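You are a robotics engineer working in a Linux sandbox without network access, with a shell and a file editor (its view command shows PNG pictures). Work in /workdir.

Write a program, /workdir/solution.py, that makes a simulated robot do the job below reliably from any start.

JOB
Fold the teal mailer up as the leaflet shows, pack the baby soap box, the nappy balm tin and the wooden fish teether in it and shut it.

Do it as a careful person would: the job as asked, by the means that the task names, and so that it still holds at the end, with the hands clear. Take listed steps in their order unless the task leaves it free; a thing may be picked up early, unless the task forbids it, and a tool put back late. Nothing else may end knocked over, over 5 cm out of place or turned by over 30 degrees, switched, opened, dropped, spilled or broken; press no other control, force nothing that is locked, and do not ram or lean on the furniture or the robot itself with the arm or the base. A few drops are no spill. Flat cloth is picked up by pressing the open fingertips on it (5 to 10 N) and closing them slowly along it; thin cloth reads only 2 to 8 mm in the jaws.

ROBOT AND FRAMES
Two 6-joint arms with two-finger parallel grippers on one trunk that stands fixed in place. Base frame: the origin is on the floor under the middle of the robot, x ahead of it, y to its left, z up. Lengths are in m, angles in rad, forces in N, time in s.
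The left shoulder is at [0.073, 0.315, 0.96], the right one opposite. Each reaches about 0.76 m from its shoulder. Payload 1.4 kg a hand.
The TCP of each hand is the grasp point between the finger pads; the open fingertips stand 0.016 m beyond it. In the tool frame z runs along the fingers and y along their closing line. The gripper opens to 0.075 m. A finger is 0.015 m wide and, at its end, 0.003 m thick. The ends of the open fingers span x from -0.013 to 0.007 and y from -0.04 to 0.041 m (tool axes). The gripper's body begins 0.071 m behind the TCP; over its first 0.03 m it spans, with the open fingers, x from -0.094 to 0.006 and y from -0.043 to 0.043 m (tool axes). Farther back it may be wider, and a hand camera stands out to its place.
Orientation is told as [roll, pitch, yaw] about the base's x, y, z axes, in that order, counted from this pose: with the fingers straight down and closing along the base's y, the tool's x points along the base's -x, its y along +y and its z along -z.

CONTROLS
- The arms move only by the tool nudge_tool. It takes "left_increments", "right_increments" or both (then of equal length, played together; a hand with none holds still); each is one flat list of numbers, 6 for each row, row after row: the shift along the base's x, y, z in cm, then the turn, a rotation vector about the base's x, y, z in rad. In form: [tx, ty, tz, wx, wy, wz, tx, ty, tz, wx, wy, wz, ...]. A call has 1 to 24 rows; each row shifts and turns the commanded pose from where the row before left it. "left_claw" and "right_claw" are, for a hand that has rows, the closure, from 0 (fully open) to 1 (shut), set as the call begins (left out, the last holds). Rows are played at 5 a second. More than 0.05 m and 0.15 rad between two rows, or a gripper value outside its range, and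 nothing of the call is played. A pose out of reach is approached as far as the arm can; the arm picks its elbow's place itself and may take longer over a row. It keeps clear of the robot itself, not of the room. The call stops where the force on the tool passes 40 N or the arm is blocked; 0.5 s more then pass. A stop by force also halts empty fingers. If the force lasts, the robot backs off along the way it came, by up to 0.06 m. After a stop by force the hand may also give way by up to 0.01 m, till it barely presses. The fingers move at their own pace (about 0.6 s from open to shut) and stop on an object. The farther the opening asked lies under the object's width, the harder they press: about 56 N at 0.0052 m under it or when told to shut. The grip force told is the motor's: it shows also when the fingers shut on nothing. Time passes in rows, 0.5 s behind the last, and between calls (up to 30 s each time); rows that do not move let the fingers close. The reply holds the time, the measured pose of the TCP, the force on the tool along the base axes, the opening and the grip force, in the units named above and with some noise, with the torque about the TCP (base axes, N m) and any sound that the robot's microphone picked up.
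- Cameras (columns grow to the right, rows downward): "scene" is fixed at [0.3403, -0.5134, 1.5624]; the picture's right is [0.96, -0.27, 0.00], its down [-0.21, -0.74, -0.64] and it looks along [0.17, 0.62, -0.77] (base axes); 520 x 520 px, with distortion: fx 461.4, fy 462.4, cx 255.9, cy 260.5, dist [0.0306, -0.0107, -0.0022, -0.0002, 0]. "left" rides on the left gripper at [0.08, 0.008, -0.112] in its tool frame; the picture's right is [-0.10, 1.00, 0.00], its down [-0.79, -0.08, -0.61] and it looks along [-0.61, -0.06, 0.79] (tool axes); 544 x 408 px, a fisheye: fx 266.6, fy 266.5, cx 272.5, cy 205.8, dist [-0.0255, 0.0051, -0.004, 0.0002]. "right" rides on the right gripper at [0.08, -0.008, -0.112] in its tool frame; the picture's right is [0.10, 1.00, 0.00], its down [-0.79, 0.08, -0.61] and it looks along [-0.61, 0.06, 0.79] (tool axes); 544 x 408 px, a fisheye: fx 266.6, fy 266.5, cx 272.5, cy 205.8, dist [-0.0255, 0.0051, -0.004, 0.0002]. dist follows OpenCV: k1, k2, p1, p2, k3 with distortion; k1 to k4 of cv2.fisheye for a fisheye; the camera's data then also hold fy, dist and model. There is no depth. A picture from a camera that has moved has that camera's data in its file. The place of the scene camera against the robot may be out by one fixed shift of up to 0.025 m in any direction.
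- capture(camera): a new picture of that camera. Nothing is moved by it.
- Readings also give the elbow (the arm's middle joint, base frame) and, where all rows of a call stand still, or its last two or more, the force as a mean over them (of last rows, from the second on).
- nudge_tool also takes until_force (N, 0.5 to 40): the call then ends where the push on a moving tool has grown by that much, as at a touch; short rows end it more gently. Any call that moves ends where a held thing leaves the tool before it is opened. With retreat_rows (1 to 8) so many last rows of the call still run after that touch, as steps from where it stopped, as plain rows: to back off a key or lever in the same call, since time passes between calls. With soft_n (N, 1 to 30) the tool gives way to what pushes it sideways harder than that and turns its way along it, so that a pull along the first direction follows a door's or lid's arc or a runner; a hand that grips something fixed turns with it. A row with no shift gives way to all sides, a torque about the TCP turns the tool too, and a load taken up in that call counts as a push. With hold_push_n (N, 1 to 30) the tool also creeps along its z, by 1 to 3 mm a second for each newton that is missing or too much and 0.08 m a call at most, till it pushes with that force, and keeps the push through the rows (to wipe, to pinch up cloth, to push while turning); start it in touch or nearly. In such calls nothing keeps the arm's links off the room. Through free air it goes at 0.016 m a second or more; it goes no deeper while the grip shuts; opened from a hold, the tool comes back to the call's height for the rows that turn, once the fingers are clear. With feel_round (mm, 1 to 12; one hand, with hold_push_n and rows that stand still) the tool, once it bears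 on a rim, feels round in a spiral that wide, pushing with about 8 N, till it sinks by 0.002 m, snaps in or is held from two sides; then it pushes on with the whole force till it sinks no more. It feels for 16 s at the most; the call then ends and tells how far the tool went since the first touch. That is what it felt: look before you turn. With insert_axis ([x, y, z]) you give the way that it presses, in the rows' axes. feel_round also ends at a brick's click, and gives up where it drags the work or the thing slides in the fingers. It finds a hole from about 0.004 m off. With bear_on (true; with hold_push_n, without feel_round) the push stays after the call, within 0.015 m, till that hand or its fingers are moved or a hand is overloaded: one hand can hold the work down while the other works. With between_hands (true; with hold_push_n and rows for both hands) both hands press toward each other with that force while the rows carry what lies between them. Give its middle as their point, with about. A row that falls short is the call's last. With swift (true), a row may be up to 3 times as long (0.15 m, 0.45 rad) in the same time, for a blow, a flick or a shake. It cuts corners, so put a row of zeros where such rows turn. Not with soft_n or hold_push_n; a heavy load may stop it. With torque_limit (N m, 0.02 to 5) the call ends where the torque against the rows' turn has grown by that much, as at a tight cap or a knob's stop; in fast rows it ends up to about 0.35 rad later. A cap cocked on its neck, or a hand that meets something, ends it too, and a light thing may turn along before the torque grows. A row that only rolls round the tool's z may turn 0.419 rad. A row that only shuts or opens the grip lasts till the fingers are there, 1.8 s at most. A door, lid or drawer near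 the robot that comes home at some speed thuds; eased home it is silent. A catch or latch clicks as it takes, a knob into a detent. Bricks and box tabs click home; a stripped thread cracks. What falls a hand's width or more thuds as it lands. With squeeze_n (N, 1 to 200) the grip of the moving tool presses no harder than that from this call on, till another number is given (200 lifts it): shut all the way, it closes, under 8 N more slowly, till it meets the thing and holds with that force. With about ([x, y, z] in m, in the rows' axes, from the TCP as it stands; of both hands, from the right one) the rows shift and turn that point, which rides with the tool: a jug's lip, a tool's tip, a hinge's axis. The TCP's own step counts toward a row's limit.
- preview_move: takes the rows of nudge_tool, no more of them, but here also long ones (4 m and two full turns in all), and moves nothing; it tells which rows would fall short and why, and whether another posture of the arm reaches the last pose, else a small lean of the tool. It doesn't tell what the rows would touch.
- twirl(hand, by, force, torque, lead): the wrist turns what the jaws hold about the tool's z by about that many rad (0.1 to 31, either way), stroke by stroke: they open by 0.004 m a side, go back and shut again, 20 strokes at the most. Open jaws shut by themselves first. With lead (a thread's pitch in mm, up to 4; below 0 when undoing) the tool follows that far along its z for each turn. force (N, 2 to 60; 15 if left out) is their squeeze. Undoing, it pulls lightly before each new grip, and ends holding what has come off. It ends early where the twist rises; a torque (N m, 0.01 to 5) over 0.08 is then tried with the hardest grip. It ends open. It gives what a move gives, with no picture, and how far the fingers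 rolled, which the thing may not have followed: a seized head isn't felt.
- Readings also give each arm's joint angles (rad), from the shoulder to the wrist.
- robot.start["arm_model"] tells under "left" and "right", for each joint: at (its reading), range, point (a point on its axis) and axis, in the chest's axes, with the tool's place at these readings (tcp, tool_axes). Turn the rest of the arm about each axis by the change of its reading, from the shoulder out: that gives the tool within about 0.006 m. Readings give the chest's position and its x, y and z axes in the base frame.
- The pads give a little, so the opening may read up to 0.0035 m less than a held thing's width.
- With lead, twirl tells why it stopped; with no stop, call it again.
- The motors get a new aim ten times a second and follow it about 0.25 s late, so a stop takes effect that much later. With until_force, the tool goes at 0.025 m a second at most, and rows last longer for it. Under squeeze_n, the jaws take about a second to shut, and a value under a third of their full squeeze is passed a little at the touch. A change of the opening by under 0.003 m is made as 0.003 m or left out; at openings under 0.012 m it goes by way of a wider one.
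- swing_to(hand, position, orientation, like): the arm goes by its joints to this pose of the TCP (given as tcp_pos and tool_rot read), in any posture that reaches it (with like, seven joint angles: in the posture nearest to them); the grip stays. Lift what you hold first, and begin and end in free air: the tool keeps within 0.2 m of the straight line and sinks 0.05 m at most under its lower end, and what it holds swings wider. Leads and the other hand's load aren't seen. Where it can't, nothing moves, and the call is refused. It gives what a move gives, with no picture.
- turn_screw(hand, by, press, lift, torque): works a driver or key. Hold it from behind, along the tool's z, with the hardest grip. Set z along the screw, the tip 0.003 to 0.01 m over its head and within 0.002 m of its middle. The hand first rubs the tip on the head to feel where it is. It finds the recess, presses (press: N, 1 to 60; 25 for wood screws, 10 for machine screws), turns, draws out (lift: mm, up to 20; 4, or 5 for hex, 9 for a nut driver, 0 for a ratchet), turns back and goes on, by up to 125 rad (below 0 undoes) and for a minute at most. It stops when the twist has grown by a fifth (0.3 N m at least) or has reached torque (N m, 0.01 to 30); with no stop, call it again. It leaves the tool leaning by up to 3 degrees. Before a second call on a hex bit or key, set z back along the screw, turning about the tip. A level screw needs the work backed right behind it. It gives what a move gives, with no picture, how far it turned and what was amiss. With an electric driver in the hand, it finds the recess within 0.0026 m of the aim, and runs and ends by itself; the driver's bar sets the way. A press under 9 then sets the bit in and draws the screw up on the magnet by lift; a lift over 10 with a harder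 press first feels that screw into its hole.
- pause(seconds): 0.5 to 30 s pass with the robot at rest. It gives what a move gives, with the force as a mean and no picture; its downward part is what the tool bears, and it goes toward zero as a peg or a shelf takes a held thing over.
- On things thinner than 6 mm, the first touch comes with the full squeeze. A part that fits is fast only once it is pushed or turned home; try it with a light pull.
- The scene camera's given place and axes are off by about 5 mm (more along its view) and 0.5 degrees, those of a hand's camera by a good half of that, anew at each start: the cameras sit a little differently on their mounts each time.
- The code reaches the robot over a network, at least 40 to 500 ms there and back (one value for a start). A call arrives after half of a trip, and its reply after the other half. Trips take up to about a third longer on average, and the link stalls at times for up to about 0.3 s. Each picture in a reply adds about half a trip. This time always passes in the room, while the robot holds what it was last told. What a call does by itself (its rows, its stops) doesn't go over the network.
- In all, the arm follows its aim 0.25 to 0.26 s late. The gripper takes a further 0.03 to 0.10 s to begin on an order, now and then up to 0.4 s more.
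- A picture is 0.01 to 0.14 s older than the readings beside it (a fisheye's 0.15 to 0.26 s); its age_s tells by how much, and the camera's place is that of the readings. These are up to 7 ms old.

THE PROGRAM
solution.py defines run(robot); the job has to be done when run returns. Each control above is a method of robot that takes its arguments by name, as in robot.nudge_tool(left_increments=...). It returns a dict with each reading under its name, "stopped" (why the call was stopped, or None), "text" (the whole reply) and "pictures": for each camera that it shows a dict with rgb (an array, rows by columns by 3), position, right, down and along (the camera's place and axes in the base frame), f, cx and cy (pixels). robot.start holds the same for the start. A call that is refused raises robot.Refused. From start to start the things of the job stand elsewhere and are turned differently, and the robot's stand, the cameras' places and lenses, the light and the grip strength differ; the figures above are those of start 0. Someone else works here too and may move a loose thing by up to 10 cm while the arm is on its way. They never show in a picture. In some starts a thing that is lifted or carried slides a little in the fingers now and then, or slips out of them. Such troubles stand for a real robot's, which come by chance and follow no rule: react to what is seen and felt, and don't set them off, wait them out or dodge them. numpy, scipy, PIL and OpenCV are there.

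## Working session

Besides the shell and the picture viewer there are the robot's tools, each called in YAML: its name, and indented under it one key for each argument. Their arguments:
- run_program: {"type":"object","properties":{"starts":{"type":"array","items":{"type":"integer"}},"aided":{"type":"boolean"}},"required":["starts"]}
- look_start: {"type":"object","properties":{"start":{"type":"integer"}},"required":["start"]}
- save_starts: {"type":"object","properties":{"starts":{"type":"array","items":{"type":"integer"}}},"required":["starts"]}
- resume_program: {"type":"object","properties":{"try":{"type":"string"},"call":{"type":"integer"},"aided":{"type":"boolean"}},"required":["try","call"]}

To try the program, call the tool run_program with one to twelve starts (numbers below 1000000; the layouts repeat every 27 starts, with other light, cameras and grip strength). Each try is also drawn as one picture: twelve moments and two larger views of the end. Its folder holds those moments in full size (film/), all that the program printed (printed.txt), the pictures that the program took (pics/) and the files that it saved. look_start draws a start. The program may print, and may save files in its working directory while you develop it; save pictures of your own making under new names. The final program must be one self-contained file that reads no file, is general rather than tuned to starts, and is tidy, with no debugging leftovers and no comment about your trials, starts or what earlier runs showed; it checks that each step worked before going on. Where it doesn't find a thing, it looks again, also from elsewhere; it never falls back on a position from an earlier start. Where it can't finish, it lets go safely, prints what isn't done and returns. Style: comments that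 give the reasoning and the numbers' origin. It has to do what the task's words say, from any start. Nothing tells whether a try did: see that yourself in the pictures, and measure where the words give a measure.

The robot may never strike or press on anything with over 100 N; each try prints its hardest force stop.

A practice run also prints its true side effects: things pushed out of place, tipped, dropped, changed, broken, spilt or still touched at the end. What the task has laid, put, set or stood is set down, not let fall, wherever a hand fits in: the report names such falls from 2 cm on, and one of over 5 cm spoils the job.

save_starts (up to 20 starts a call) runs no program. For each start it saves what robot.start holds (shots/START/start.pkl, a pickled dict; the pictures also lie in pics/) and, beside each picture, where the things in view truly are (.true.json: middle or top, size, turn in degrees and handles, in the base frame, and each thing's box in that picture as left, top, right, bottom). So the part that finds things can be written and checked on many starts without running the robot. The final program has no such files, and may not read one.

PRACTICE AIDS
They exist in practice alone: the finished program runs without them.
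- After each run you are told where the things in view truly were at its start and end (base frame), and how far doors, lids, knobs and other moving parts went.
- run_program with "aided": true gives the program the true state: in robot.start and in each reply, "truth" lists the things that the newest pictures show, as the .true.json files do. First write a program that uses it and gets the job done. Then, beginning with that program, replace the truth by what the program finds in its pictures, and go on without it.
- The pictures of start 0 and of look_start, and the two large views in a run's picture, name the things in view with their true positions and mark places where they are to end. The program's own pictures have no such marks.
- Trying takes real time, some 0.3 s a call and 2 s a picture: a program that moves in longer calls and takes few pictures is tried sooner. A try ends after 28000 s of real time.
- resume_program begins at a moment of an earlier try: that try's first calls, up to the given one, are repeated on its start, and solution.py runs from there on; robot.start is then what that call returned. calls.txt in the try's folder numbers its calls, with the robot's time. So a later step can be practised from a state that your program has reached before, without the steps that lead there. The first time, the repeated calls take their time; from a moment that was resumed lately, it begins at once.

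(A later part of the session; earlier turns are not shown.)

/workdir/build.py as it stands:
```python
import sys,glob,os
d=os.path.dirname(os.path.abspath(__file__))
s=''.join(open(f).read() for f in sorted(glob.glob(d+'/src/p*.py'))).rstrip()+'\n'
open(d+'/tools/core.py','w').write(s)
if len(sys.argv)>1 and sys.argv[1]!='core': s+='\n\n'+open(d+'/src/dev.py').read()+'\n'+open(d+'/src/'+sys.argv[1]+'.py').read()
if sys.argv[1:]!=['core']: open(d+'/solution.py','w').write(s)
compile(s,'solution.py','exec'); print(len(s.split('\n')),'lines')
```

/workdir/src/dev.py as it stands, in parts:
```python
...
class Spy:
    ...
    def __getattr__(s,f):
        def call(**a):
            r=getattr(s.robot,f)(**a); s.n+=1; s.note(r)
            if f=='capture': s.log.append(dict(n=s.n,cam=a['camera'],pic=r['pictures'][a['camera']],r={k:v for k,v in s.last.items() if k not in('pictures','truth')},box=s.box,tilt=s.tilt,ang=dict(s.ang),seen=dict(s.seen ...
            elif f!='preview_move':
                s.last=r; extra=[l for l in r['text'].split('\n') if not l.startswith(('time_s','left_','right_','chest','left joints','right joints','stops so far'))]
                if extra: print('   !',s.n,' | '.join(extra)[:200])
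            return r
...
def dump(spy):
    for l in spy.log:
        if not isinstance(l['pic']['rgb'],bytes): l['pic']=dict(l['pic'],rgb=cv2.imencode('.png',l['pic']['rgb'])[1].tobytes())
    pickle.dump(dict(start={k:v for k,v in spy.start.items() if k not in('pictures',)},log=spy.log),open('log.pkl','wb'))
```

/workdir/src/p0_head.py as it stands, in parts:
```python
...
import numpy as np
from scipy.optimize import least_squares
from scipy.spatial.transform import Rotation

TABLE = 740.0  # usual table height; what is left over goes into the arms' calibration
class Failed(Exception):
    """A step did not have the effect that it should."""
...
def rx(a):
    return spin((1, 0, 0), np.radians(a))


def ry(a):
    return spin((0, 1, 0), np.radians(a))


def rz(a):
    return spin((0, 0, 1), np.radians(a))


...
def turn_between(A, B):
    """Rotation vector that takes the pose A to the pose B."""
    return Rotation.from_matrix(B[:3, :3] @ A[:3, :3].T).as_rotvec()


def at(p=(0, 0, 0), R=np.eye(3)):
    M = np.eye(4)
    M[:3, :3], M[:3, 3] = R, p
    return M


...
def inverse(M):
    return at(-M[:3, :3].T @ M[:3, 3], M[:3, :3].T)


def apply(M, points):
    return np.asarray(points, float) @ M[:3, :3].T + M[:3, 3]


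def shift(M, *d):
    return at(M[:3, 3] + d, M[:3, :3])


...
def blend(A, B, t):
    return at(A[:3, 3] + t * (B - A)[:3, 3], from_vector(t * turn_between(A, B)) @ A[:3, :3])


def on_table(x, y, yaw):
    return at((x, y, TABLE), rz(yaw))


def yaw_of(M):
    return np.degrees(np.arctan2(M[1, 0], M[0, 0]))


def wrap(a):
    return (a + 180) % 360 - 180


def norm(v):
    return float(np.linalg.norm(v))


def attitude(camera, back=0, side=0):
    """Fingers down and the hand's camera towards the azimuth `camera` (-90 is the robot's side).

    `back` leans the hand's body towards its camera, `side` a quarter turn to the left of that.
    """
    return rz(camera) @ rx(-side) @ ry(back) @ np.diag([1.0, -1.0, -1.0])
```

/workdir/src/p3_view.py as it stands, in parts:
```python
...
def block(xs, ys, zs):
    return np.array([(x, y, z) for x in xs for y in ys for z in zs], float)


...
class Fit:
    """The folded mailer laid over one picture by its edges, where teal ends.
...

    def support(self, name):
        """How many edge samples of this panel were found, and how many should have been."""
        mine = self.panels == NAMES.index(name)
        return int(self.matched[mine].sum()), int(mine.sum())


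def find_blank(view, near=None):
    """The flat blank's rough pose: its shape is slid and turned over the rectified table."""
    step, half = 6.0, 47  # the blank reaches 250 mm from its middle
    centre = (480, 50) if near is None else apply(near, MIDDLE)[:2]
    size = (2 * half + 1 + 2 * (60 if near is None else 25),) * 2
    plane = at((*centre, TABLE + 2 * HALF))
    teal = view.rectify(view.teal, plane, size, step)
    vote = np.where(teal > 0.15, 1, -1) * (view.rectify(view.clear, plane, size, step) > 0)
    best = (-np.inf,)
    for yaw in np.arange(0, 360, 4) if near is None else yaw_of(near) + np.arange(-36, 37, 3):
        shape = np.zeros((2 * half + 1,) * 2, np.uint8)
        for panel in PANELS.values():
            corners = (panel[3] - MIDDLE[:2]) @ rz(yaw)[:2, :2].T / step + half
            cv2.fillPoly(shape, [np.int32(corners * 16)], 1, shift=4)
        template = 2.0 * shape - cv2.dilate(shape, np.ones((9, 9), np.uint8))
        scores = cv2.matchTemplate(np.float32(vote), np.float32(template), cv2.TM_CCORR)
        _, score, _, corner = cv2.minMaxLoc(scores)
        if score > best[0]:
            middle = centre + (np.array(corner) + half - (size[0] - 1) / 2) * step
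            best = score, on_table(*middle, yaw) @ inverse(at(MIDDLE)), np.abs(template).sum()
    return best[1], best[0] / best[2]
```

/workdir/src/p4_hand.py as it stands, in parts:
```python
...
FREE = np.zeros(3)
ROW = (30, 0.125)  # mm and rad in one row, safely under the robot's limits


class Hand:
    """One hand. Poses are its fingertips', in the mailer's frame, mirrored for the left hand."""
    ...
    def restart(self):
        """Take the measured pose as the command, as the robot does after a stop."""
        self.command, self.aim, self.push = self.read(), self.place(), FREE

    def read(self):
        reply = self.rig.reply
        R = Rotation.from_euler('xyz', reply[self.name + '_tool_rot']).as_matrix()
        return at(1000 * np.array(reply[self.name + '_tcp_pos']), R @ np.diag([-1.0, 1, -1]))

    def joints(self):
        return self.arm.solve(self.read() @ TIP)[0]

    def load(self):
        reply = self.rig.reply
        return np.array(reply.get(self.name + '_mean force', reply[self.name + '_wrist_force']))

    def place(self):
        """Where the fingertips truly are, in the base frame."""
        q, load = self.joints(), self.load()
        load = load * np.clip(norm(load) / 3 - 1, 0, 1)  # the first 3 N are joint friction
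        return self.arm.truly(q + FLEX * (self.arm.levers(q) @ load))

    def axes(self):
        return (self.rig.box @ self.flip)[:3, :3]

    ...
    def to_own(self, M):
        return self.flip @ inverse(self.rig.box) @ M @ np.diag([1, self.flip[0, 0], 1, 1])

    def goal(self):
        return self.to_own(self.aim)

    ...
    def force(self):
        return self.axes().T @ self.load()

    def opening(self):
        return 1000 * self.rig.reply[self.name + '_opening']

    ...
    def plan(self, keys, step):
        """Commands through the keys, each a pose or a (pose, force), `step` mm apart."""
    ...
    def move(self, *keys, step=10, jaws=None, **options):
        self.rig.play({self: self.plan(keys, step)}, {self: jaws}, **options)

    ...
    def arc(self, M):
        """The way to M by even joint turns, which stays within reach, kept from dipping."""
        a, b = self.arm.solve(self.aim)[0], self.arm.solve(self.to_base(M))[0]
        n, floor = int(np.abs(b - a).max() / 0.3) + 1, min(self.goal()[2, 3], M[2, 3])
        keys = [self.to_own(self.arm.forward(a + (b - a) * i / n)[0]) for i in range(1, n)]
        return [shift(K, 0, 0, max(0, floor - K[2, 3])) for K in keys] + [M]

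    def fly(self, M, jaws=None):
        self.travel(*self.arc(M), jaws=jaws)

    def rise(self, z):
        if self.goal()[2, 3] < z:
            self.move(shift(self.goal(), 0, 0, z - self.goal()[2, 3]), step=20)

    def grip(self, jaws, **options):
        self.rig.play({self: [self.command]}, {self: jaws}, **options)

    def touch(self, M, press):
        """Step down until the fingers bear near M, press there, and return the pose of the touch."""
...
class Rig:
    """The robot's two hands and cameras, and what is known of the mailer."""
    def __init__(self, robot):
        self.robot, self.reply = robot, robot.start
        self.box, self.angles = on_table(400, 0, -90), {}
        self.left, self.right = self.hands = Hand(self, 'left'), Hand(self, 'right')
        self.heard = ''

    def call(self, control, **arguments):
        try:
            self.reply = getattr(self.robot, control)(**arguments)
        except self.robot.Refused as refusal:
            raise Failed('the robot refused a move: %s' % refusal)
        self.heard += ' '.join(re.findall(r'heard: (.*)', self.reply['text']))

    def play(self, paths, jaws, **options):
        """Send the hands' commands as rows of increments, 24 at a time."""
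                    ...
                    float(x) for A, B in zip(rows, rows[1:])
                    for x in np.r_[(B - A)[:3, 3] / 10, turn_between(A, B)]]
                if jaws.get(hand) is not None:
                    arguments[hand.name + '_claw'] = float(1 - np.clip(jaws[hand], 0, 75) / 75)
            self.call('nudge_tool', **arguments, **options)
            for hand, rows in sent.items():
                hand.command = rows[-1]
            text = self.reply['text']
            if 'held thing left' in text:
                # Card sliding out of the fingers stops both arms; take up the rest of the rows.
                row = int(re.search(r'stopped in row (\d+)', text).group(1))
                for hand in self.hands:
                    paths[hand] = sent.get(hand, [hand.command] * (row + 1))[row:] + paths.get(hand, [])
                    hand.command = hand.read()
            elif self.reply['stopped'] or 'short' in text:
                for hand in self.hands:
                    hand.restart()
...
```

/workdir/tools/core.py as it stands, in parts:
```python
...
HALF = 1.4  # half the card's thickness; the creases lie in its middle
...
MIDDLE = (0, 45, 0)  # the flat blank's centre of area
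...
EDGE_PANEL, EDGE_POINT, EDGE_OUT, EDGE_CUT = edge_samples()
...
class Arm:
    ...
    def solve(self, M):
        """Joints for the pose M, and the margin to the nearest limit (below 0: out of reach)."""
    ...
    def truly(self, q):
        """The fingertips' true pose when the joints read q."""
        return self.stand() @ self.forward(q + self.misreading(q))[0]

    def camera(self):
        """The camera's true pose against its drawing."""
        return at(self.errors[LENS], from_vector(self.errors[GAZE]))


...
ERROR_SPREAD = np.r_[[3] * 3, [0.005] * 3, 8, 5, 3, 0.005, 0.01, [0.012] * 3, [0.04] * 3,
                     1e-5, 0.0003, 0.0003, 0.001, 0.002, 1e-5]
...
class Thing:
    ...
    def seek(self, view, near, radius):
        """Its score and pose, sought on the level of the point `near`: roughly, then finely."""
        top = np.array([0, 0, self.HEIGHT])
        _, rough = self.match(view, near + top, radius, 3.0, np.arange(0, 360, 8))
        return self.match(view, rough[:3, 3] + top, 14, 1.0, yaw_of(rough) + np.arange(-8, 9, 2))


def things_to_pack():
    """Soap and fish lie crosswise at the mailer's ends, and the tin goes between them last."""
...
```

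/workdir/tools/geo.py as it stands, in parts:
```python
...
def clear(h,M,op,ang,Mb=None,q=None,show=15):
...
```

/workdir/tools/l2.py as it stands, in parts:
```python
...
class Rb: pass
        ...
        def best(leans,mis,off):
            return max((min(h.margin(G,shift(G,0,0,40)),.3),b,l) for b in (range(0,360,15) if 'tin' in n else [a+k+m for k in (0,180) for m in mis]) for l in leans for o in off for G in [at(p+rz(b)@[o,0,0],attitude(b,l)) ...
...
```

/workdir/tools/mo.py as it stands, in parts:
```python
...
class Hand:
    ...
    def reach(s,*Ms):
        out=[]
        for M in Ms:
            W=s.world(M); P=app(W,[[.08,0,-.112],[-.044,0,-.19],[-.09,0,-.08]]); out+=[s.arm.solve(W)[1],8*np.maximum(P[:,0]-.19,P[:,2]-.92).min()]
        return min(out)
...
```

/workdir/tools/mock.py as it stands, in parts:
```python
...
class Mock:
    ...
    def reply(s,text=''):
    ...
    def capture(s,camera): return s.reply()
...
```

```bash
cd /workdir && python3 - <<'E'
s=open('src/p3_view.py').read()
s=s.replace("""    def support(self, name):""","""    def good(self, share):
        return self.matched.sum() >= max(40, share * len(self.matched))

    def support(self, name):""")
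s=s.replace("""def find_blank(view, near=None):
    \"\"\"The flat blank's rough pose: its shape is slid and turned over the rectified table.\"\"\"
    step, half = 6.0, 47  # the blank reaches 250 mm from its middle
    centre = (480, 50) if near is None else apply(near, MIDDLE)[:2]
    size = (2 * half + 1 + 2 * (60 if near is None else 25),) * 2
""","""def find_blank(view):
    \"\"\"The flat blank's rough pose: its shape is slid and turned over the rectified table.\"\"\"
    step, half = 6.0, 47  # the blank reaches 250 mm from its middle
    centre, size = (480, 50), (2 * half + 121,) * 2
""").replace("for yaw in np.arange(0, 360, 4) if near is None else yaw_of(near) + np.arange(-36, 37, 3):","for yaw in range(0, 360, 4):").replace("""@ inverse(at(MIDDLE)), np.abs(template).sum()
    return best[1], best[0] / best[2]
""","""@ inverse(at(MIDDLE))
    return best[1]
""")
open('src/p3_view.py','w').write(s)
open('src/p3c_calibration.py','w').write('''class Calibration:
    """A Kalman filter over both arms' errors and the flat blank's place (x, y, yaw)."""

    UNMODELLED = np.diag([0.3] * 3 + [0.06] * 3) ** 2  # mm and degrees that the model leaves over

    def __init__(self, hands):
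        self.hands, self.blank = hands, None
        self.spread = np.r_[ERROR_SPREAD, ERROR_SPREAD, 100, 100, 30]
        self.doubt = np.diag(self.spread ** 2)

    def forget_blank(self):
        self.doubt[-3:] = self.doubt[:, -3:] = 0
        self.doubt[-3:, -3:] = np.diag(self.spread[-3:] ** 2)

    def adopt(self, x):
        self.hands[0].arm.errors, self.hands[1].arm.errors = np.split(x[:-3], 2)
        self.blank = on_table(*x[-3:])

    def learn(self, hand, fit):
        """Take in one picture; refuse it if the blank can't be where it was thought to be."""
        seen, q = inverse(fit.error @ fit.box) @ fit.view.pose, hand.joints()

        def miss(x):
            self.adopt(x)
            A, B = self.blank @ seen, hand.arm.truly(q) @ hand.mount @ hand.arm.camera()
            return np.r_[(B - A)[:3, 3], np.degrees(turn_between(A, B))]

        blank = fit.box if self.blank is None else self.blank
        x = prior = np.r_[self.hands[0].arm.errors, self.hands[1].arm.errors, blank[:2, 3],
                          yaw_of(blank)]
        for _ in range(3):
            now, steps = miss(x), 1e-3 * self.spread
            H = np.array([miss(x + step) - now for step in np.diag(steps)]).T / steps
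            expected = H @ self.doubt @ H.T + fit.doubt[3:9, 3:9] / 3 + self.UNMODELLED
            gain = self.doubt @ H.T @ np.linalg.inv(expected)
            news = now + H @ (prior - x)
            x = prior - gain @ news
        self.surprise = news @ np.linalg.solve(expected, news)  # about 6 by chance
        self.adopt(x if self.surprise < 60 else prior)
        if self.surprise < 60:
            self.doubt = self.doubt - gain @ expected @ gain.T
        return self.surprise < 60

    def sight(self, hand, view):
        """Find the flat blank in a picture and learn from it."""
        fit = None if self.blank is None else Fit(view, self.blank, {}, {}, 1e-3, (12, 2.5))
        if fit is None or not fit.good(0.75):
            fit = Fit(view, find_blank(view), {}, {}, 1e-3, (12, 2.5))
        if not fit.good(0.75):
            return False
        if self.learn(hand, fit):
            return True
        self.forget_blank()
        return self.learn(hand, fit)


''')
s=open('src/p0_head.py').read()
s=s.replace("from scipy.optimize import least_squares\n","")
s=s.replace("""    return rz(camera) @ rx(-side) @ ry(back) @ np.diag([1.0, -1.0, -1.0])
""","""    return rz(camera) @ rx(-side) @ ry(back) @ np.diag([1.0, -1.0, -1.0])


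def pose(point, *lean):
    return at(point, attitude(*lean))
""")
open('src/p0_head.py','w').write(s)
s=open('src/p4_hand.py').read()
s=s.replace("""ROW = (30, 0.125)  # mm and rad in one row, safely under the robot's limits
""","""ROW = (30, 0.125)  # mm and rad in one row, safely under the robot's limits
HOME = on_table(400, 0, -90)  # where both arms reach all of the mailer
REST = pose((330, -40, 200), -90, 5)  # beside it, out of the other arm's way
""")
s=s.replace("""    def goal(self):""","""    def fixed(self, M):
        \"\"\"The pose that M would be with the mailer at HOME.\"\"\"
        return self.flip @ inverse(self.rig.box) @ HOME @ self.flip @ M

    def goal(self):""")
s=s.replace("""    def grip(self, jaws""","""    def rest(self):
        if norm((self.goal() - self.fixed(REST))[:3, 3]) > 20:
            self.rise(130)
            self.fly(self.fixed(REST))

    def grip(self, jaws""")
s=s.replace("""        self.box, self.angles = on_table(400, 0, -90), {}
        self.left, self.right = self.hands = Hand(self, 'left'), Hand(self, 'right')
        self.heard = ''
""","""        self.box, self.angles = HOME, {}
        self.left, self.right = self.hands = Hand(self, 'left'), Hand(self, 'right')
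        self.calibration, self.things = Calibration(self.hands), things_to_pack()
        self.carried, self.heard = None, ''

    def other(self, hand):
        return self.left if hand is self.right else self.right
""")
s=s.replace("if 'held thing left' in text:","if 'held thing left' in text and not self.carried:")
open('src/p4_hand.py','w').write(s)
E
cat > src/p5_table.py <<'E'
# ------------------------------------------------------------------- getting the table ready

# The fingers hide what lies beyond them, so the far part of the table takes a leaning hand.
LOOKOUTS = [pose((360, -50, 230), -90), pose((370, 70, 220), -90, 22),
            pose((210, -50, 240), -90), pose((220, 70, 240), -90, 22), pose((500, 0, 220), -90, 15)]
# Postures like those of the folding, turned far enough to tell each joint's error from the rest.
POSTURES = [pose((130, -50, 200), -90), pose((60, 0, 130), -90), pose((110, 40, 85), -90, 40, 20),
            pose((150, 60, 75), -90, 0, 60), pose((40, 130, 75), -90, 30, 80),
            pose((60, 40, 90), -135, 20), pose((100, 100, 75), -20, 35),
            pose((60, -50, 75), 0, 30, -55), pose((30, 60, 170), 0, 25, -10)]
GRIP_LEVEL = 5   # fingertips this far above a thing's foot
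PACK_LEAN = 28   # lifts the gripper's broad back over the mailer's back wall


def sight_blank(rig, hand):
    """Measure the flat blank from where the hand is, or failing that from the lookouts."""
    for lookout in [None] + POSTURES[:1] + LOOKOUTS[2::-1]:
        if lookout is not None:
            rig.other(hand).rest()
            hand.rise(130)
            hand.fly(hand.fixed(lookout))
        if rig.calibration.sight(hand, rig.view(hand)):
            return rig.calibration.blank
    raise Failed('the flat mailer is not to be seen')


def calibrate(rig):
    for hand in rig.hands:
        hand.fly(REST, jaws=0)
    for hand in rig.hands:
        hand.fly(hand.fixed(POSTURES[0]))
        x, y, _ = apply(sight_blank(rig, hand), MIDDLE)
        rig.box = on_table(np.clip(x - 45, 370, 420), np.clip(y, -60, 80), -90)
        seen = 0
        for M in POSTURES[1:]:
            if hand.margin(M) > 0:
                hand.fly(M)
                seen += rig.calibration.sight(hand, rig.view(hand))
        hand.rest()
        if seen < 4:
            raise Failed('too few pictures calibrate the %s arm' % hand.name)
    # Far enough out to lie on the table, as it did, and near enough to be reached.
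    rig.box = on_table(np.clip(x - 90, 378, 410), 0, -90)


def find_things(rig):
    """Look from one lookout after another until each thing has been seen."""
    for lookout in LOOKOUTS:
        for hand in rig.hands:
            sought = [thing for thing in rig.things if thing.pose is None]
            if sought and hand.margin(hand.fixed(lookout)) > 0:
                hand.rise(130)
                hand.fly(hand.fixed(lookout), jaws=0)
                view = rig.view(hand)
                hand.rest()
                for thing in sought:
                    score, M = thing.seek(view, np.array([500, view.pose[1, 3], TABLE]), 290)
                    if score > 1.0:  # another thing's shape scores up to 0.95
                        thing.pose = M
    for thing in rig.things:
        if thing.pose is None:
            raise Failed('the %s is not to be seen' % thing.name)


def hand_for(rig, point):
    return rig.left if point[1] > rig.box[1, 3] else rig.right


def best_grip(hand, thing, leans):
    """A grip across the thing's narrow side that is well within reach, or None."""
    M = hand.to_own(thing.pose)
    grips = [(min(0.3, hand.margin(G, shift(G, 0, 0, 70))) - abs(lean - PACK_LEAN) / 500
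              - abs(wrap(azimuth + 90)) / 5000, G)
             for azimuth in (range(0, 360, 15) if thing.round else yaw_of(M) + np.array([0, 180]))
             for lean in leans for G in [pose(M[:3, 3] + (0, 0, GRIP_LEVEL), azimuth, lean)]]
    margin, G = max(grips, key=lambda grip: grip[0])
    return G if margin > 0.04 else None


def pull_pose(hand, thing):
    """Fingertips on the near part of a thing's top, leaning to the shoulder for the reach."""
    middle = hand.to_own(thing.pose)[:3, 3]
    way = hand.to_own(at(hand.arm.points[0]))[:3, 3] - middle
    azimuth = np.degrees(np.arctan2(way[1], way[0]))
    return pose(middle + rz(azimuth) @ (8, 0, thing.HEIGHT), azimuth, 48), rz(azimuth)[:, 0]


def pull_closer(hand, thing):
    M, way = pull_pose(hand, thing)
    hand.move(shift(M, 0, 0, 15), jaws=16)
    M = hand.touch(M, 8)
    push = 5 * way - (0, 0, 8)
    hand.move((M, push), (shift(M, *70 * way), push), (shift(M, *70 * way), (0, 0, -3)), step=6)
    hand.move(shift(M, *70 * way + (0, 0, 40)))
    thing.pose = shift(thing.pose, *hand.axes() @ (60 * way))


def pick(rig, thing, leans):
    """Take the thing up, after a last look from just above it. Return the hand, or None."""
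    for _ in range(10):
        if thing.pose is None:
            find_things(rig)
        was, hand = thing.pose, hand_for(rig, thing.pose[:3, 3])
        G = best_grip(hand, thing, leans)
        if G is None and len(leans) == 1:
            return None
        rig.other(hand).rest()
        hand.rise(75)
        hand.fly(shift(pull_pose(hand, thing)[0] if G is None else G, 0, 0, 70), jaws=75)
        score, M = thing.seek(rig.view(hand), was[:3, 3], 130)
        thing.pose = M if score > 0.95 else None
        if thing.pose is None or norm((M - was)[:3, 3]) > 12:
            continue
        G = best_grip(hand, thing, leans)
        if G is None:
            if len(leans) > 1:
                pull_closer(hand, thing)
        elif norm(turn_between(G, hand.goal())) < 0.3:
            hand.move(shift(G, 0, 0, 30), G, step=12)
            if hand.force()[2] < 9:  # more would be a finger standing on the thing
                hand.grip(0, squeeze_n=20)
                if abs(hand.opening() - thing.width) < 9:
                    rig.carried = hand, thing, inverse(hand.aim) @ thing.pose
                    return hand
                hand.grip(75, squeeze_n=200)
    raise Failed('the %s could not be picked up' % thing.name)


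def release(rig):
    """Open the carrying hand just enough, and note where that leaves the thing."""
    hand, thing, in_hand = rig.carried
    M, rig.carried = hand.place() @ in_hand, None
    thing.pose = on_table(*M[:2, 3], yaw_of(M))
    hand.grip(thing.width + 12, squeeze_n=200)


def stroke(blank, goal, share):
    """The blank's pose a share of the way to the goal, turning about its middle."""
    return blend(blank @ at(MIDDLE), goal @ at(MIDDLE), share) @ inverse(at(MIDDLE))


def room_for(rig, thing, M, swept):
    """How far a thing at M stays from the folding hands, the sliding blank and the other things."""
    rim = apply(M, np.c_[thing.outline, np.zeros(len(thing.outline))])
    u, v, _ = apply(inverse(rig.box), rim).T
    # The gripper's body comes down to the things' height up to 335 mm beside the side walls.
    room = [np.maximum(np.abs(u) - np.where(v < 90, 335, 270), v - 300).min(),
            np.linalg.norm(rim[:, None] - swept, axis=2).min() - 25]
    room += [norm((M - other.pose)[:2, 3]) - 100 for other in rig.things
             if other is not thing and other.pose is not None and not other.packed]
    return min(room)


def parking_spot(rig, thing, swept):
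    """The free place nearest the middle on the thing's side, where the table is surest to be."""
    side = np.sign(thing.pose[1, 3] - rig.box[1, 3])
    for y in range(280, 520, 15):
        for x in range(565, 400, -30):
            M = on_table(x, side * y, 0)
            if room_for(rig, thing, M, swept) > 8:
                return M
    return None


def park(rig, thing, swept):
    """Move a thing to a free place, lying so that it is easy to take. It is carried low."""
    hand = pick(rig, thing, (-15, 10, PACK_LEAN, 40))
    spot = parking_spot(rig, thing, swept)
    if spot is not None:
        G = hand.goal()
        lean = np.degrees(np.arcsin(-G[2, 0])) * -1
        G = pose(hand.to_own(spot)[:3, 3] + (0, 0, GRIP_LEVEL), -90, lean)
        hand.rise(35)
        hand.fly(shift(G, 0, 0, 30))
        hand.move(G)
    release(rig)
    hand.rise(75)


def make_room(rig):
    """Park what lies in the way or is hard to take; tell whether anything was moved."""
    rims = np.vstack([EDGE_POINT[::3], block(range(-80, 81, 40), range(-80, 241, 40), [0])])
    swept = np.vstack([apply(stroke(rig.calibration.blank, rig.box, t), rims)
                       for t in np.linspace(0, 1, 13)])
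    moved = False
    for thing in sorted(rig.things, key=lambda thing: thing.pose[0, 3]):
        handy = best_grip(hand_for(rig, thing.pose[:3, 3]), thing, [PACK_LEAN]) is not None
        if not handy or room_for(rig, thing, thing.pose, swept) < 0:
            if parking_spot(rig, thing, swept) is not None:
                attempt(rig, park, thing, swept)
                moved = True
    return moved


def press_poses(rig, hand, blank, turn, moves):
    """Fingertip poses 80 mm from the blank's middle, as it is slid by `moves` and turned."""
    arm = 80 * hand.axes()[:, 0]
    points = [hand.to_own(at(apply(blank, MIDDLE) + t * moves + rz(turn * (t - 0.5)) @ arm))[:3, 3]
              for t in np.linspace(0, 1, 6)]
    return max(([pose((*p[:2], 2 * HALF), *lean) for p in points]
                for lean in ((-90, 12, 12), (-90, 25, 20), (-60, 35, 10))),
               key=lambda path: min(0.3, hand.margin(path[0], path[-1])))


def slide_blank(rig):
    """Drag the blank to the working place under both hands' fingertips, stroke by stroke."""
    for _ in range(16):
        find_things(rig)
        if make_room(rig):
            continue
        for look in range(3):
            blank = rig.calibration.blank
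            moves = apply(rig.box, MIDDLE) - apply(blank, MIDDLE)
            turn = wrap(yaw_of(rig.box) - yaw_of(blank))
            if look and norm(moves) < 10 and abs(turn) < 2.5:
                rig.box = blank
                return
            # A quarter of a right angle each way is as far as the hands can pass each other.
            share = min(1, 46 / (abs(turn) + 1e-9), 130 / norm(moves))
            paths = {hand: press_poses(rig, hand, blank, share * turn, share * moves)
                     for hand in rig.hands}
            for hand in rig.hands:
                hand.rise(75)
            rig.play({hand: hand.plan(hand.arc(shift(path[0], 0, 0, 80)), 35)
                      for hand, path in paths.items()}, dict.fromkeys(rig.hands, 0))
            if look == 0:
                sight_blank(rig, rig.right)
            elif look:
                break
        rows = {}
        for hand, path in paths.items():
            level = hand.touch(path[0], 9)[2, 3] - path[0][2, 3]
            path = [shift(M, 0, 0, level) for M in path]
            ways = np.gradient([M[:3, 3] for M in path], axis=0)
            # Friction takes 0.8 of the pressure, and the soft wrists have to be led by that much.
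            keys = [(M, 7 * way / norm(way) - (0, 0, 9)) for M, way in zip(path, ways)]
            rows[hand] = hand.plan(keys + [(path[-1], (0, 0, -5)), shift(path[-1], 0, 0, 20)], 6)
        rig.play(rows, {})
        rig.calibration.blank = stroke(blank, rig.box, share)
        rig.calibration.forget_blank()
    raise Failed('the mailer could not be slid into place')


E
cat > src/p9_run.py <<'E'
# ------------------------------------------------------------------------------ the whole job

def let_go(rig):
    """Set down what is carried, open both hands and take them clear."""
    if rig.carried:
        hand, thing, _ = rig.carried
        if abs(hand.opening() - thing.width) < 12:
            hand.move(shift(hand.goal(), 0, 0, GRIP_LEVEL + 2 - hand.goal()[2, 3]), until_force=10)
        release(rig)
    for hand in rig.hands:
        hand.restart()
        hand.grip(max(25, hand.opening()))
        hand.rise(min(hand.goal()[2, 3] + 60, 200))
    for hand in rig.hands:
        hand.rest()


def attempt(rig, step, *arguments, tries=3):
    """Do a step; where its checks fail, let go and begin it again."""
    for left in range(tries - 1, -1, -1):
        try:
            return step(rig, *arguments)
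        except Failed as why:
            if not left:
                raise
            print('%s: %s; trying again' % (step.__name__, why))
            let_go(rig)


STEPS = [calibrate, slide_blank]


def run(robot):
    rig = Rig(robot)
    for step in STEPS:
        attempt(rig, step)
E
cat >> src/dev.py <<'E'
# ---- staged runner with checkpoints
LOG=open('log.txt','w',buffering=1)
def say(*a): print(*a,file=LOG)
SPY=None
def gauge(M): return SPY.G@M
def rel(A,B):
    d=inverse(A)@B; return '(%.0f %.0f %.1f)'%(d[0,3],d[1,3],yaw_of(d))
def wrapf(owner,name,after):
    f=getattr(owner,name) if not isinstance(owner,dict) else owner[name]
    def g(*a,**k):
        r=f(*a,**k); after(r,*a,**k); return r
    g.__name__=name
    if isinstance(owner,dict): owner[name]=g
    else: setattr(owner,name,g)
def _sight(r,c,h,v):
    if SPY.box is not None and c.blank is not None:
        if SPY.stage=='calibrate': SPY.G=c.blank@inverse(SPY.box)
        say('#%d sight'%SPY.n,h.name,r,'surprise %.0f'%c.surprise,'err',rel(gauge(SPY.box),c.blank),'mid',apply(c.blank,MIDDLE)[:2].round(),'yaw %.1f'%yaw_of(c.blank))
wrapf(Calibration,'sight',_sight)
def _seek(r,t,v,near,radius):
    x=SPY.items.get(t.name.split()[1]); say('#%d seek'%SPY.n,t.name.split()[1],radius,'%.2f'%r[0],r[1][:2,3].round(),'err',rel(gauge(on_table(x[0],x[1],x[3])),r[1]) if x is not None else '?')
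wrapf(Thing,'seek',_seek)
wrapf(Hand,'touch',lambda r,h,M,n: say('#%d touch'%SPY.n,h.name,r[:3,3].round(1),'F',h.force().round()))
wrapf(globals(),'pick',lambda r,g,t,l: say('#%d picked'%SPY.n,t.name,r and round(r.opening(),1)))
wrapf(globals(),'release',lambda r,g: say('#%d released'%SPY.n))
def staged(robot,until=None,steps=None):
    global SPY
    SPY=spy=Spy(robot); spy.G=np.eye(4); first=0; r=robot.start; D='/workdir/v/st2/'; os.makedirs(D,exist_ok=True); t0=time.time()
    key=lambda r: np.r_[r['time_s']/2000,r['left_tcp_pos'],r['right_tcp_pos'],r['left_tool_rot'],r['right_tool_rot']]
    if r['time_s']>0:
        d,f=min((norm(np.array([float(x) for x in f[:-4].split('_')])-key(r)),f) for f in os.listdir(D)); say('resume',d)
        stage,state,spy.G,spy.n,ang,spy.items,box=pickle.load(open(D+f,'rb')); spy.ang={**ang,**spy.ang}; spy.box=box if spy.box is None else spy.box
        rig=Rig.__new__(Rig); make=lambda c,d: (lambda o: (o.__dict__.update(d),o)[1])(c.__new__(c))
        rig.__dict__.update(state['rig']); rig.robot=spy; rig.reply=r; rig.left,rig.right=rig.hands=tuple(make(Hand,dict(h,rig=rig,arm=make(Arm,h['arm']))) for h in state['hands'])
        rig.calibration=make(Calibration,dict(state['cal'],hands=rig.hands)); rig.things=[make(Thing,t) for t in state['things']]
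        first=[s.__name__ for s in STEPS].index(stage)
    else: rig=Rig(spy)
    try:
        for step in steps or STEPS[first:]:
            spy.stage=step.__name__
            if step is not STEPS[first] and not steps:
                rig.call('pause',seconds=.5)
                state=dict(rig={k:v for k,v in rig.__dict__.items() if k not in('robot','reply','left','right','hands','calibration','things')},hands=[dict({k:v for k,v in h.__dict__.items() if k!='rig'},arm=h.arm.__dict__) for h in rig.hands],cal={k:v for k,v in rig.calibration.__dict__.items() if k!='hands'},things=[t.__dict__ for t in rig.things])
                pickle.dump((step.__name__,state,spy.G,spy.n,spy.ang,spy.items,spy.box),open(D+'_'.join('%.4f'%x for x in key(rig.reply))+'.pkl','wb'))
            say('==== %s at call %d, t=%.0f, real %.0f'%(step.__name__,spy.n,rig.reply['time_s'],time.time()-t0))
            if step.__name__==until: break
            attempt(rig,step,tries=TRIES)
        print('ok',spy.n)
    except Exception as e:
        say(traceback.format_exc()); print('FAILED in',spy.stage,spy.n,repr(e)[:150])
        for c in ('scene','left','right'): spy.capture(camera=c)
    dump(spy)
TRIES=1
E
sed -i "s/if extra: print('   !',s.n,' | '.join(extra)\[:200\])/if extra: say('   !',s.n,' | '.join(extra)[:200])/" src/dev.py
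cat > src/x_all.py <<'E'
def run(robot): staged(robot)
E
python3 build.py x_all
```

```text
1241 lines
```

```bash
cd /workdir && python3 - <<'E'
s=open('src/p5_table.py').read()
s=s.replace('''    """Measure the flat blank from where the hand is, or failing that from the lookouts."""
    for lookout in [None] + POSTURES[:1] + LOOKOUTS[2::-1]:
        if lookout is not None:
''','''    """Measure the flat blank from where the hand is, if that is over it, or from the lookouts."""
    for lookout in [None] * bool(hand.goal()[0, 3] < 230) + POSTURES[:1] + LOOKOUTS[2::-1]:
        if lookout is not None:
''')
s=s.replace('''def parking_spot(rig, thing, swept):
    """The free place nearest the middle on the thing's side, where the table is surest to be."""
    side = np.sign(thing.pose[1, 3] - rig.box[1, 3])
    for y in range(280, 520, 15):
        for x in range(565, 400, -30):
            M = on_table(x, side * y, 0)
            if room_for(rig, thing, M, swept) > 8:
                return M
    return None
''','''def parking_grip(rig, hand, thing, swept, lean):
    """The grip at the free place nearest the middle, where the table is surest to be, or None."""
    for y in range(280, 520, 15):
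        for x in range(565, 400, -30):
            M = on_table(x, -y * hand.flip[0, 0], 0)
            G = pose(hand.to_own(M)[:3, 3] + (0, 0, GRIP_LEVEL), -90, lean)
            if room_for(rig, thing, M, swept) > 8 and hand.margin(G, shift(G, 0, 0, 70)) > 0.04:
                return G
    return None
''')
s=s.replace('''    hand = pick(rig, thing, (-15, 10, PACK_LEAN, 40))
    spot = parking_spot(rig, thing, swept)
    if spot is not None:
        G = hand.goal()
        lean = np.degrees(np.arcsin(-G[2, 0])) * -1
        G = pose(hand.to_own(spot)[:3, 3] + (0, 0, GRIP_LEVEL), -90, lean)
''','''    hand = pick(rig, thing, (-12, 0, 14, PACK_LEAN, 40))
    G = parking_grip(rig, hand, thing, swept, -np.degrees(np.arcsin(hand.goal()[2, 0])))
    if G is not None:
''')
s=s.replace('''        handy = best_grip(hand_for(rig, thing.pose[:3, 3]), thing, [PACK_LEAN]) is not None
        if not handy or room_for(rig, thing, thing.pose, swept) < 0:
            if parking_spot(rig, thing, swept) is not None:
''','''        hand = hand_for(rig, thing.pose[:3, 3])
        if best_grip(hand, thing, [PACK_LEAN]) is None or room_for(rig, thing, thing.pose, swept) < 0:
            if parking_grip(rig, hand, thing, swept, PACK_LEAN) is not None:
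''')
i=s.index("def slide_blank(rig):")
s=s[:i]+'''def drag(rig, turn, moves):
    """One stroke with both hands' fingertips pressed on the blank."""
    paths = {hand: press_poses(hand, rig.calibration.blank, turn, moves) for hand in rig.hands}
    for hand in rig.hands:
        hand.rise(75)
    rig.play({hand: hand.plan(hand.arc(shift(path[0], 0, 0, 50)), 35)
              for hand, path in paths.items()}, dict.fromkeys(rig.hands, 0))
    for hand, path in paths.items():
        level = hand.touch(path[0], 9)[2, 3] - path[0][2, 3]
        path = [shift(M, 0, 0, level) for M in path]
        ways = np.gradient([M[:3, 3] for M in path], axis=0)
        # Friction takes 0.8 of the pressure, and the soft wrists have to be led by that much.
        paths[hand] = [(M, 7 * way / norm(way) - (0, 0, 9)) for M, way in zip(path, ways)]
        paths[hand] += [(path[-1], (0, 0, -5)), shift(path[-1], 0, 0, 10)]
    rig.play({hand: hand.plan(keys, 6) for hand, keys in paths.items()}, {})
    rig.play({hand: hand.plan([shift(hand.goal(), 30, 0, 120)], 25) for hand in rig.hands}, {})


def slide_blank(rig):
    """Clear the way, and drag the blank to the working place stroke by stroke."""
    find_things(rig)
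    for _ in range(16):
        blank = sight_blank(rig, rig.right)
        moves = apply(rig.box, MIDDLE) - apply(blank, MIDDLE)
        turn = wrap(yaw_of(rig.box) - yaw_of(blank))
        if make_room(rig):
            continue
        if norm(moves) < 10 and abs(turn) < 2.5:
            rig.box = blank
            return
        share = 1 / max(1, abs(turn) / 46, norm(moves) / 130)  # the hands have to stay apart
        drag(rig, share * turn, share * moves)
        rig.calibration.blank = stroke(blank, rig.box, share)
        rig.calibration.forget_blank()
    raise Failed('the mailer could not be slid into place')


'''
s=s.replace("def press_poses(rig, hand,","def press_poses(hand,")
open('src/p5_table.py','w').write(s)
E
python3 build.py x_all; cat tools/mock.py | head -40
```

```text
1236 lines
import sys; sys.path.insert(0,'/workdir/tools'); sys.path.insert(0,'/workdir')
from base import *
class Mock:
    class Refused(Exception): pass
    def __init__(s,start=9,shift=(0,0,0)):
        s.start=pickle.load(open('/workdir/shots/%d/start.pkl'%start,'rb')); s._n=0
        s.truth=json.load(open('/workdir/shots/%d/pics/000_scene.true.json'%start))['things']; s.start['truth']=s.truth
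        s.arm={h:Arm(s.start,h) for h in('left','right')}; s.q={h:q_of(s.start,h) for h in s.arm}; s.cmd={h:pose_of(s.start,h) for h in s.arm}; s.shift=np.array(shift)
    def reply(s,text=''):
        s._n+=1; r=dict(s.start); r['text']=text or 'time_s'; r['stopped']=None
        if s._n==6:
            for t in s.truth:
                for k in('centre','pivot'):
                    if k in t and 'mailer' in t['name']: t[k]=list(np.array(t[k])+s.shift)
        for h in s.arm:
            M=s.arm[h].fk(s.q[h]); r[h+'_tcp_pos']=M[:3,3]; r[h+'_tool_rot']=to_rpy(M[:3,:3]); r[h+'_joint angles']=np.insert(s.q[h],2,0)
        return r
    def nudge_tool(s,**k):
        for h in s.arm:
            for row in np.reshape(k.get(h+'_increments',[]),(-1,6)):
                s.cmd[h]=T(rv(row[3:])@s.cmd[h][:3,:3],s.cmd[h][:3,3]+row[:3]/100); s.q[h],e=s.arm[h].ik(s.cmd[h],s.q[h])
                if e>2e-3:
                    import traceback; print('MOCK short',h,round(e,4),s.cmd[h][:3,3],s.q[h],[x.lineno for x in traceback.extract_stack() if 'solution' in x.filename])
        return s.reply()
    def pause(s,**k): return s.reply()
    def capture(s,camera): return s.reply()
if __name__=='__main__':
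    import solution,io,contextlib,os
    os.chdir('/tmp'); o=io.StringIO()
    with contextlib.redirect_stdout(o): solution.run(Mock(9,(float(sys.argv[1]) if len(sys.argv)>1 else 0,0,0)))
    print('\n'.join([l for l in o.getvalue().split('\n') if 'MOCK' in l or 'unreach' in l or 'ABORT' in l or 'calls' in l][:20]))
```

run_program:
  starts: [21,26]
  aided: true

```text
start 21: the program ran to its end; ended at 522 s after 387 calls; force stops 0; side effects: none; picture: runs/086_start21/film.png
truly, at the start (base frame, m): teal mailer middle [0.467, 0.036, 0.741], turned -93.0 degrees; baby soap box middle [0.678, 0.281, 0.749], turned 83.0 degrees; teal mailer inside top [0.471, 0.035, 0.743], turned -93.0 degrees; nappy balm tin middle [0.575, 0.341, 0.749], turned -167.0 degrees; wooden fish teether middle [0.507, -0.328, 0.749], turned -121.0 degrees; teal mailer right front ear middle [0.38, -0.084, 0.741], turned to -0.0 degrees (shut 90.0, open 0.0); teal mailer front wall middle [0.385, 0.04, 0.741], turned to -0.0 degrees (shut 90.0, open 0.0); teal mailer right outer wall middle [0.461, -0.097, 0.741], turned to -0.0 degrees (shut 90.0, open 0.0); teal mailer right wall top middle [0.459, -0.129, 0.741], turned to 0.0 degrees (shut 90.0, open 0.0); teal mailer right inner wall middle [0.458, -0.161, 0.741], turned to 0.0 degrees (shut 90.0, open 0.0); teal mailer left front ear middle [0.392, 0.163, 0.741], turned to -0.0 degrees (shut 90.0, open 0.0); teal mailer right back ear middle [0.543, -0.092, 0.741], turned to 0.0 degrees (shut 90.0, open 0.0); teal mailer back wall middle [0.55, 0.032, 0.741], turned to -0.0 degrees (shut 90.0, open 0.0); teal mailer left outer wall middle [0.474, 0.168, 0.741], turned to -0.0 degrees (shut 90.0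, open 0.0); teal mailer left inner wall middle [0.477, 0.232, 0.741], turned to 0.0 degrees (shut 90.0, open 0.0); teal mailer left wall top middle [0.475, 0.2, 0.741], turned to 0.0 degrees (shut 90.0, open 0.0)
truly, at the end (base frame, m): teal mailer middle [0.467, 0.036, 0.741], turned -93.0 degrees; baby soap box middle [0.679, 0.281, 0.749], turned 83.0 degrees; teal mailer inside top [0.471, 0.035, 0.743], turned -93.0 degrees; nappy balm tin middle [0.575, 0.341, 0.749], turned -167.0 degrees; wooden fish teether middle [0.569, -0.31, 0.749], turned 180.0 degrees; teal mailer left inner wall middle [0.477, 0.232, 0.741], turned to 0.0 degrees (shut 90.0, open 0.0); teal mailer left back ear middle [0.555, 0.155, 0.741], turned to 0.0 degrees (shut 90.0, open 0.0); teal mailer left lid wing middle [0.638, 0.141, 0.741], turned to 0.0 degrees (shut 90.0, open 0.0); teal mailer left wall top middle [0.475, 0.2, 0.741], turned to 0.0 degrees (shut 90.0, open 0.0); teal mailer left outer wall middle [0.474, 0.168, 0.741], turned to -0.0 degrees (shut 90.0, open 0.0); teal mailer left front ear middle [0.392, 0.163, 0.741], turned to -0.0 degrees (shut 90.0, open 0.0); teal mailer back wall middle [0.55, 0.032, 0.741], turned to -0.0 degrees (shut 90.0, open 0.0); teal mailer lid middle [0.632, 0.028, 0.741], turned to -0.0 degrees (shut 90.0, open 0.0); teal mailer right inner wall middle [0.458, -0.161, 0.741], turned to 0.0 degrees (shut 90.0, open 0.0); teal mailer tuck flap middle [0.709, 0.024, 0.741], turned to -0.0 degrees (shut 90.0, open 0.0); mailer leaflet middle [0.884, 0.147, 0.873], turned -94.0 degrees
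truly, parts that move: teal mailer right front ear turns from 90 (shut) to 0 (open) degrees: -0 at the start, -0 to -0 on the way, -0 at the end; teal mailer front wall turns from 90 (shut) to 0 (open) degrees: -0 at the start, -0 to -0 on the way, -0 at the end; teal mailer right outer wall turns from 90 (shut) to 0 (open) degrees: -0 at the start, -0 to -0 on the way, -0 at the end; teal mailer right wall top turns from 90 (shut) to 0 (open) degrees: 0 at the start, 0 to 0 on the way, 0 at the end; teal mailer right inner wall turns from 90 (shut) to 0 (open) degrees: 0 at the start, 0 to 0 on the way, 0 at the end; teal mailer left front ear turns from 90 (shut) to 0 (open) degrees: -0 at the start, -0 to -0 on the way, -0 at the end; teal mailer right back ear turns from 90 (shut) to 0 (open) degrees: 0 at the start, 0 to 0 on the way, 0 at the end; teal mailer back wall turns from 90 (shut) to 0 (open) degrees: -0 at the start, -0 to -0 on the way, -0 at the end
park: the baby soap box could not be picked up; trying again
park: the baby soap box could not be picked up; trying again
FAILED in slide_blank 384 Failed('the baby soap box could not be picked up')

start 26: the program ran to its end; ended at 272 s after 179 calls; force stops 0; side effects: gift mailer left back ear is still touched; picture: runs/086_start26/film.png
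truly, at the start (base frame, m): teal mailer middle [0.521, -0.086, 0.741], turned 139.0 degrees; baby soap box middle [0.484, 0.229, 0.749], turned -114.0 degrees; teal mailer inside top [0.519, -0.089, 0.743], turned 139.0 degrees; nappy balm tin middle [0.578, 0.209, 0.749], turned -11.0 degrees; wooden fish teether middle [0.479, -0.567, 0.749], turned -28.0 degrees; teal mailer tuck flap middle [0.362, -0.269, 0.741], turned to -0.0 degrees (shut 90.0, open 0.0); teal mailer lid middle [0.413, -0.21, 0.741], turned to -0.0 degrees (shut 90.0, open 0.0); teal mailer left lid wing middle [0.498, -0.285, 0.741], turned to 0.0 degrees (shut 90.0, open 0.0); teal mailer right lid wing middle [0.327, -0.136, 0.741], turned to 0.0 degrees (shut 90.0, open 0.0); teal mailer back wall middle [0.466, -0.149, 0.741], turned to -0.0 degrees (shut 90.0, open 0.0); teal mailer left back ear middle [0.561, -0.229, 0.741], turned to 0.0 degrees (shut 90.0, open 0.0); teal mailer right back ear middle [0.374, -0.066, 0.741], turned to 0.0 degrees (shut 90.0, open 0.0); teal mailer left outer wall middle [0.621, -0.173, 0.741], turned to -0.0 degrees (shut 90.0, open 0.0); teal mailer right outer wall middle [0.421, 0.001, 0.741], turned to -0.0 degrees (shut 90.0, open 0.0); teal mailer left wall top middle [0.645, -0.194, 0.741], turned to 0.0 degrees (shut 90.0, open 0.0); teal mailer right wall top middle [0.397, 0.022, 0.741], turned to 0.0 degrees (shut 90.0, open 0.0)
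truly, at the end (base frame, m): teal mailer middle [0.206, 0.215, 0.079], turned 25.0 degrees; baby soap box middle [0.574, 0.325, 0.749], turned -179.0 degrees; teal mailer inside top [0.207, 0.211, 0.077], turned 25.0 degrees; nappy balm tin middle [0.454, 0.371, 0.749], turned -11.0 degrees; wooden fish teether middle [0.479, -0.567, 0.749], turned -28.0 degrees
truly, parts that move: teal mailer tuck flap turns from 90 (shut) to 0 (open) degrees: -0 at the start, -0 to 0.1 on the way, 0.1 at the end; teal mailer lid turns from 90 (shut) to 0 (open) degrees: -0 at the start, -0 to 0.1 on the way, 0 at the end; teal mailer left lid wing turns from 90 (shut) to 0 (open) degrees: 0 at the start, 0 to 0.6 on the way, 0.2 at the end; teal mailer right lid wing turns from 90 (shut) to 0 (open) degrees: 0 at the start, 0 to 0.4 on the way, 0.4 at the end; teal mailer back wall turns from 90 (shut) to 0 (open) degrees: -0 at the start, -0.1 to -0 on the way, -0 at the end; teal mailer left back ear turns from 90 (shut) to 0 (open) degrees: 0 at the start, 0 to 0.9 on the way, 0.2 at the end; teal mailer right back ear turns from 90 (shut) to 0 (open) degrees: 0 at the start, 0 to 0.5 on the way, 0.5 at the end; teal mailer left outer wall turns from 90 (shut) to 0 (open) degrees: -0 at the start, -0 to 0.1 on the way, 0 at the end
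FAILED in slide_blank 176 Failed('the flat mailer is not to be seen')
```

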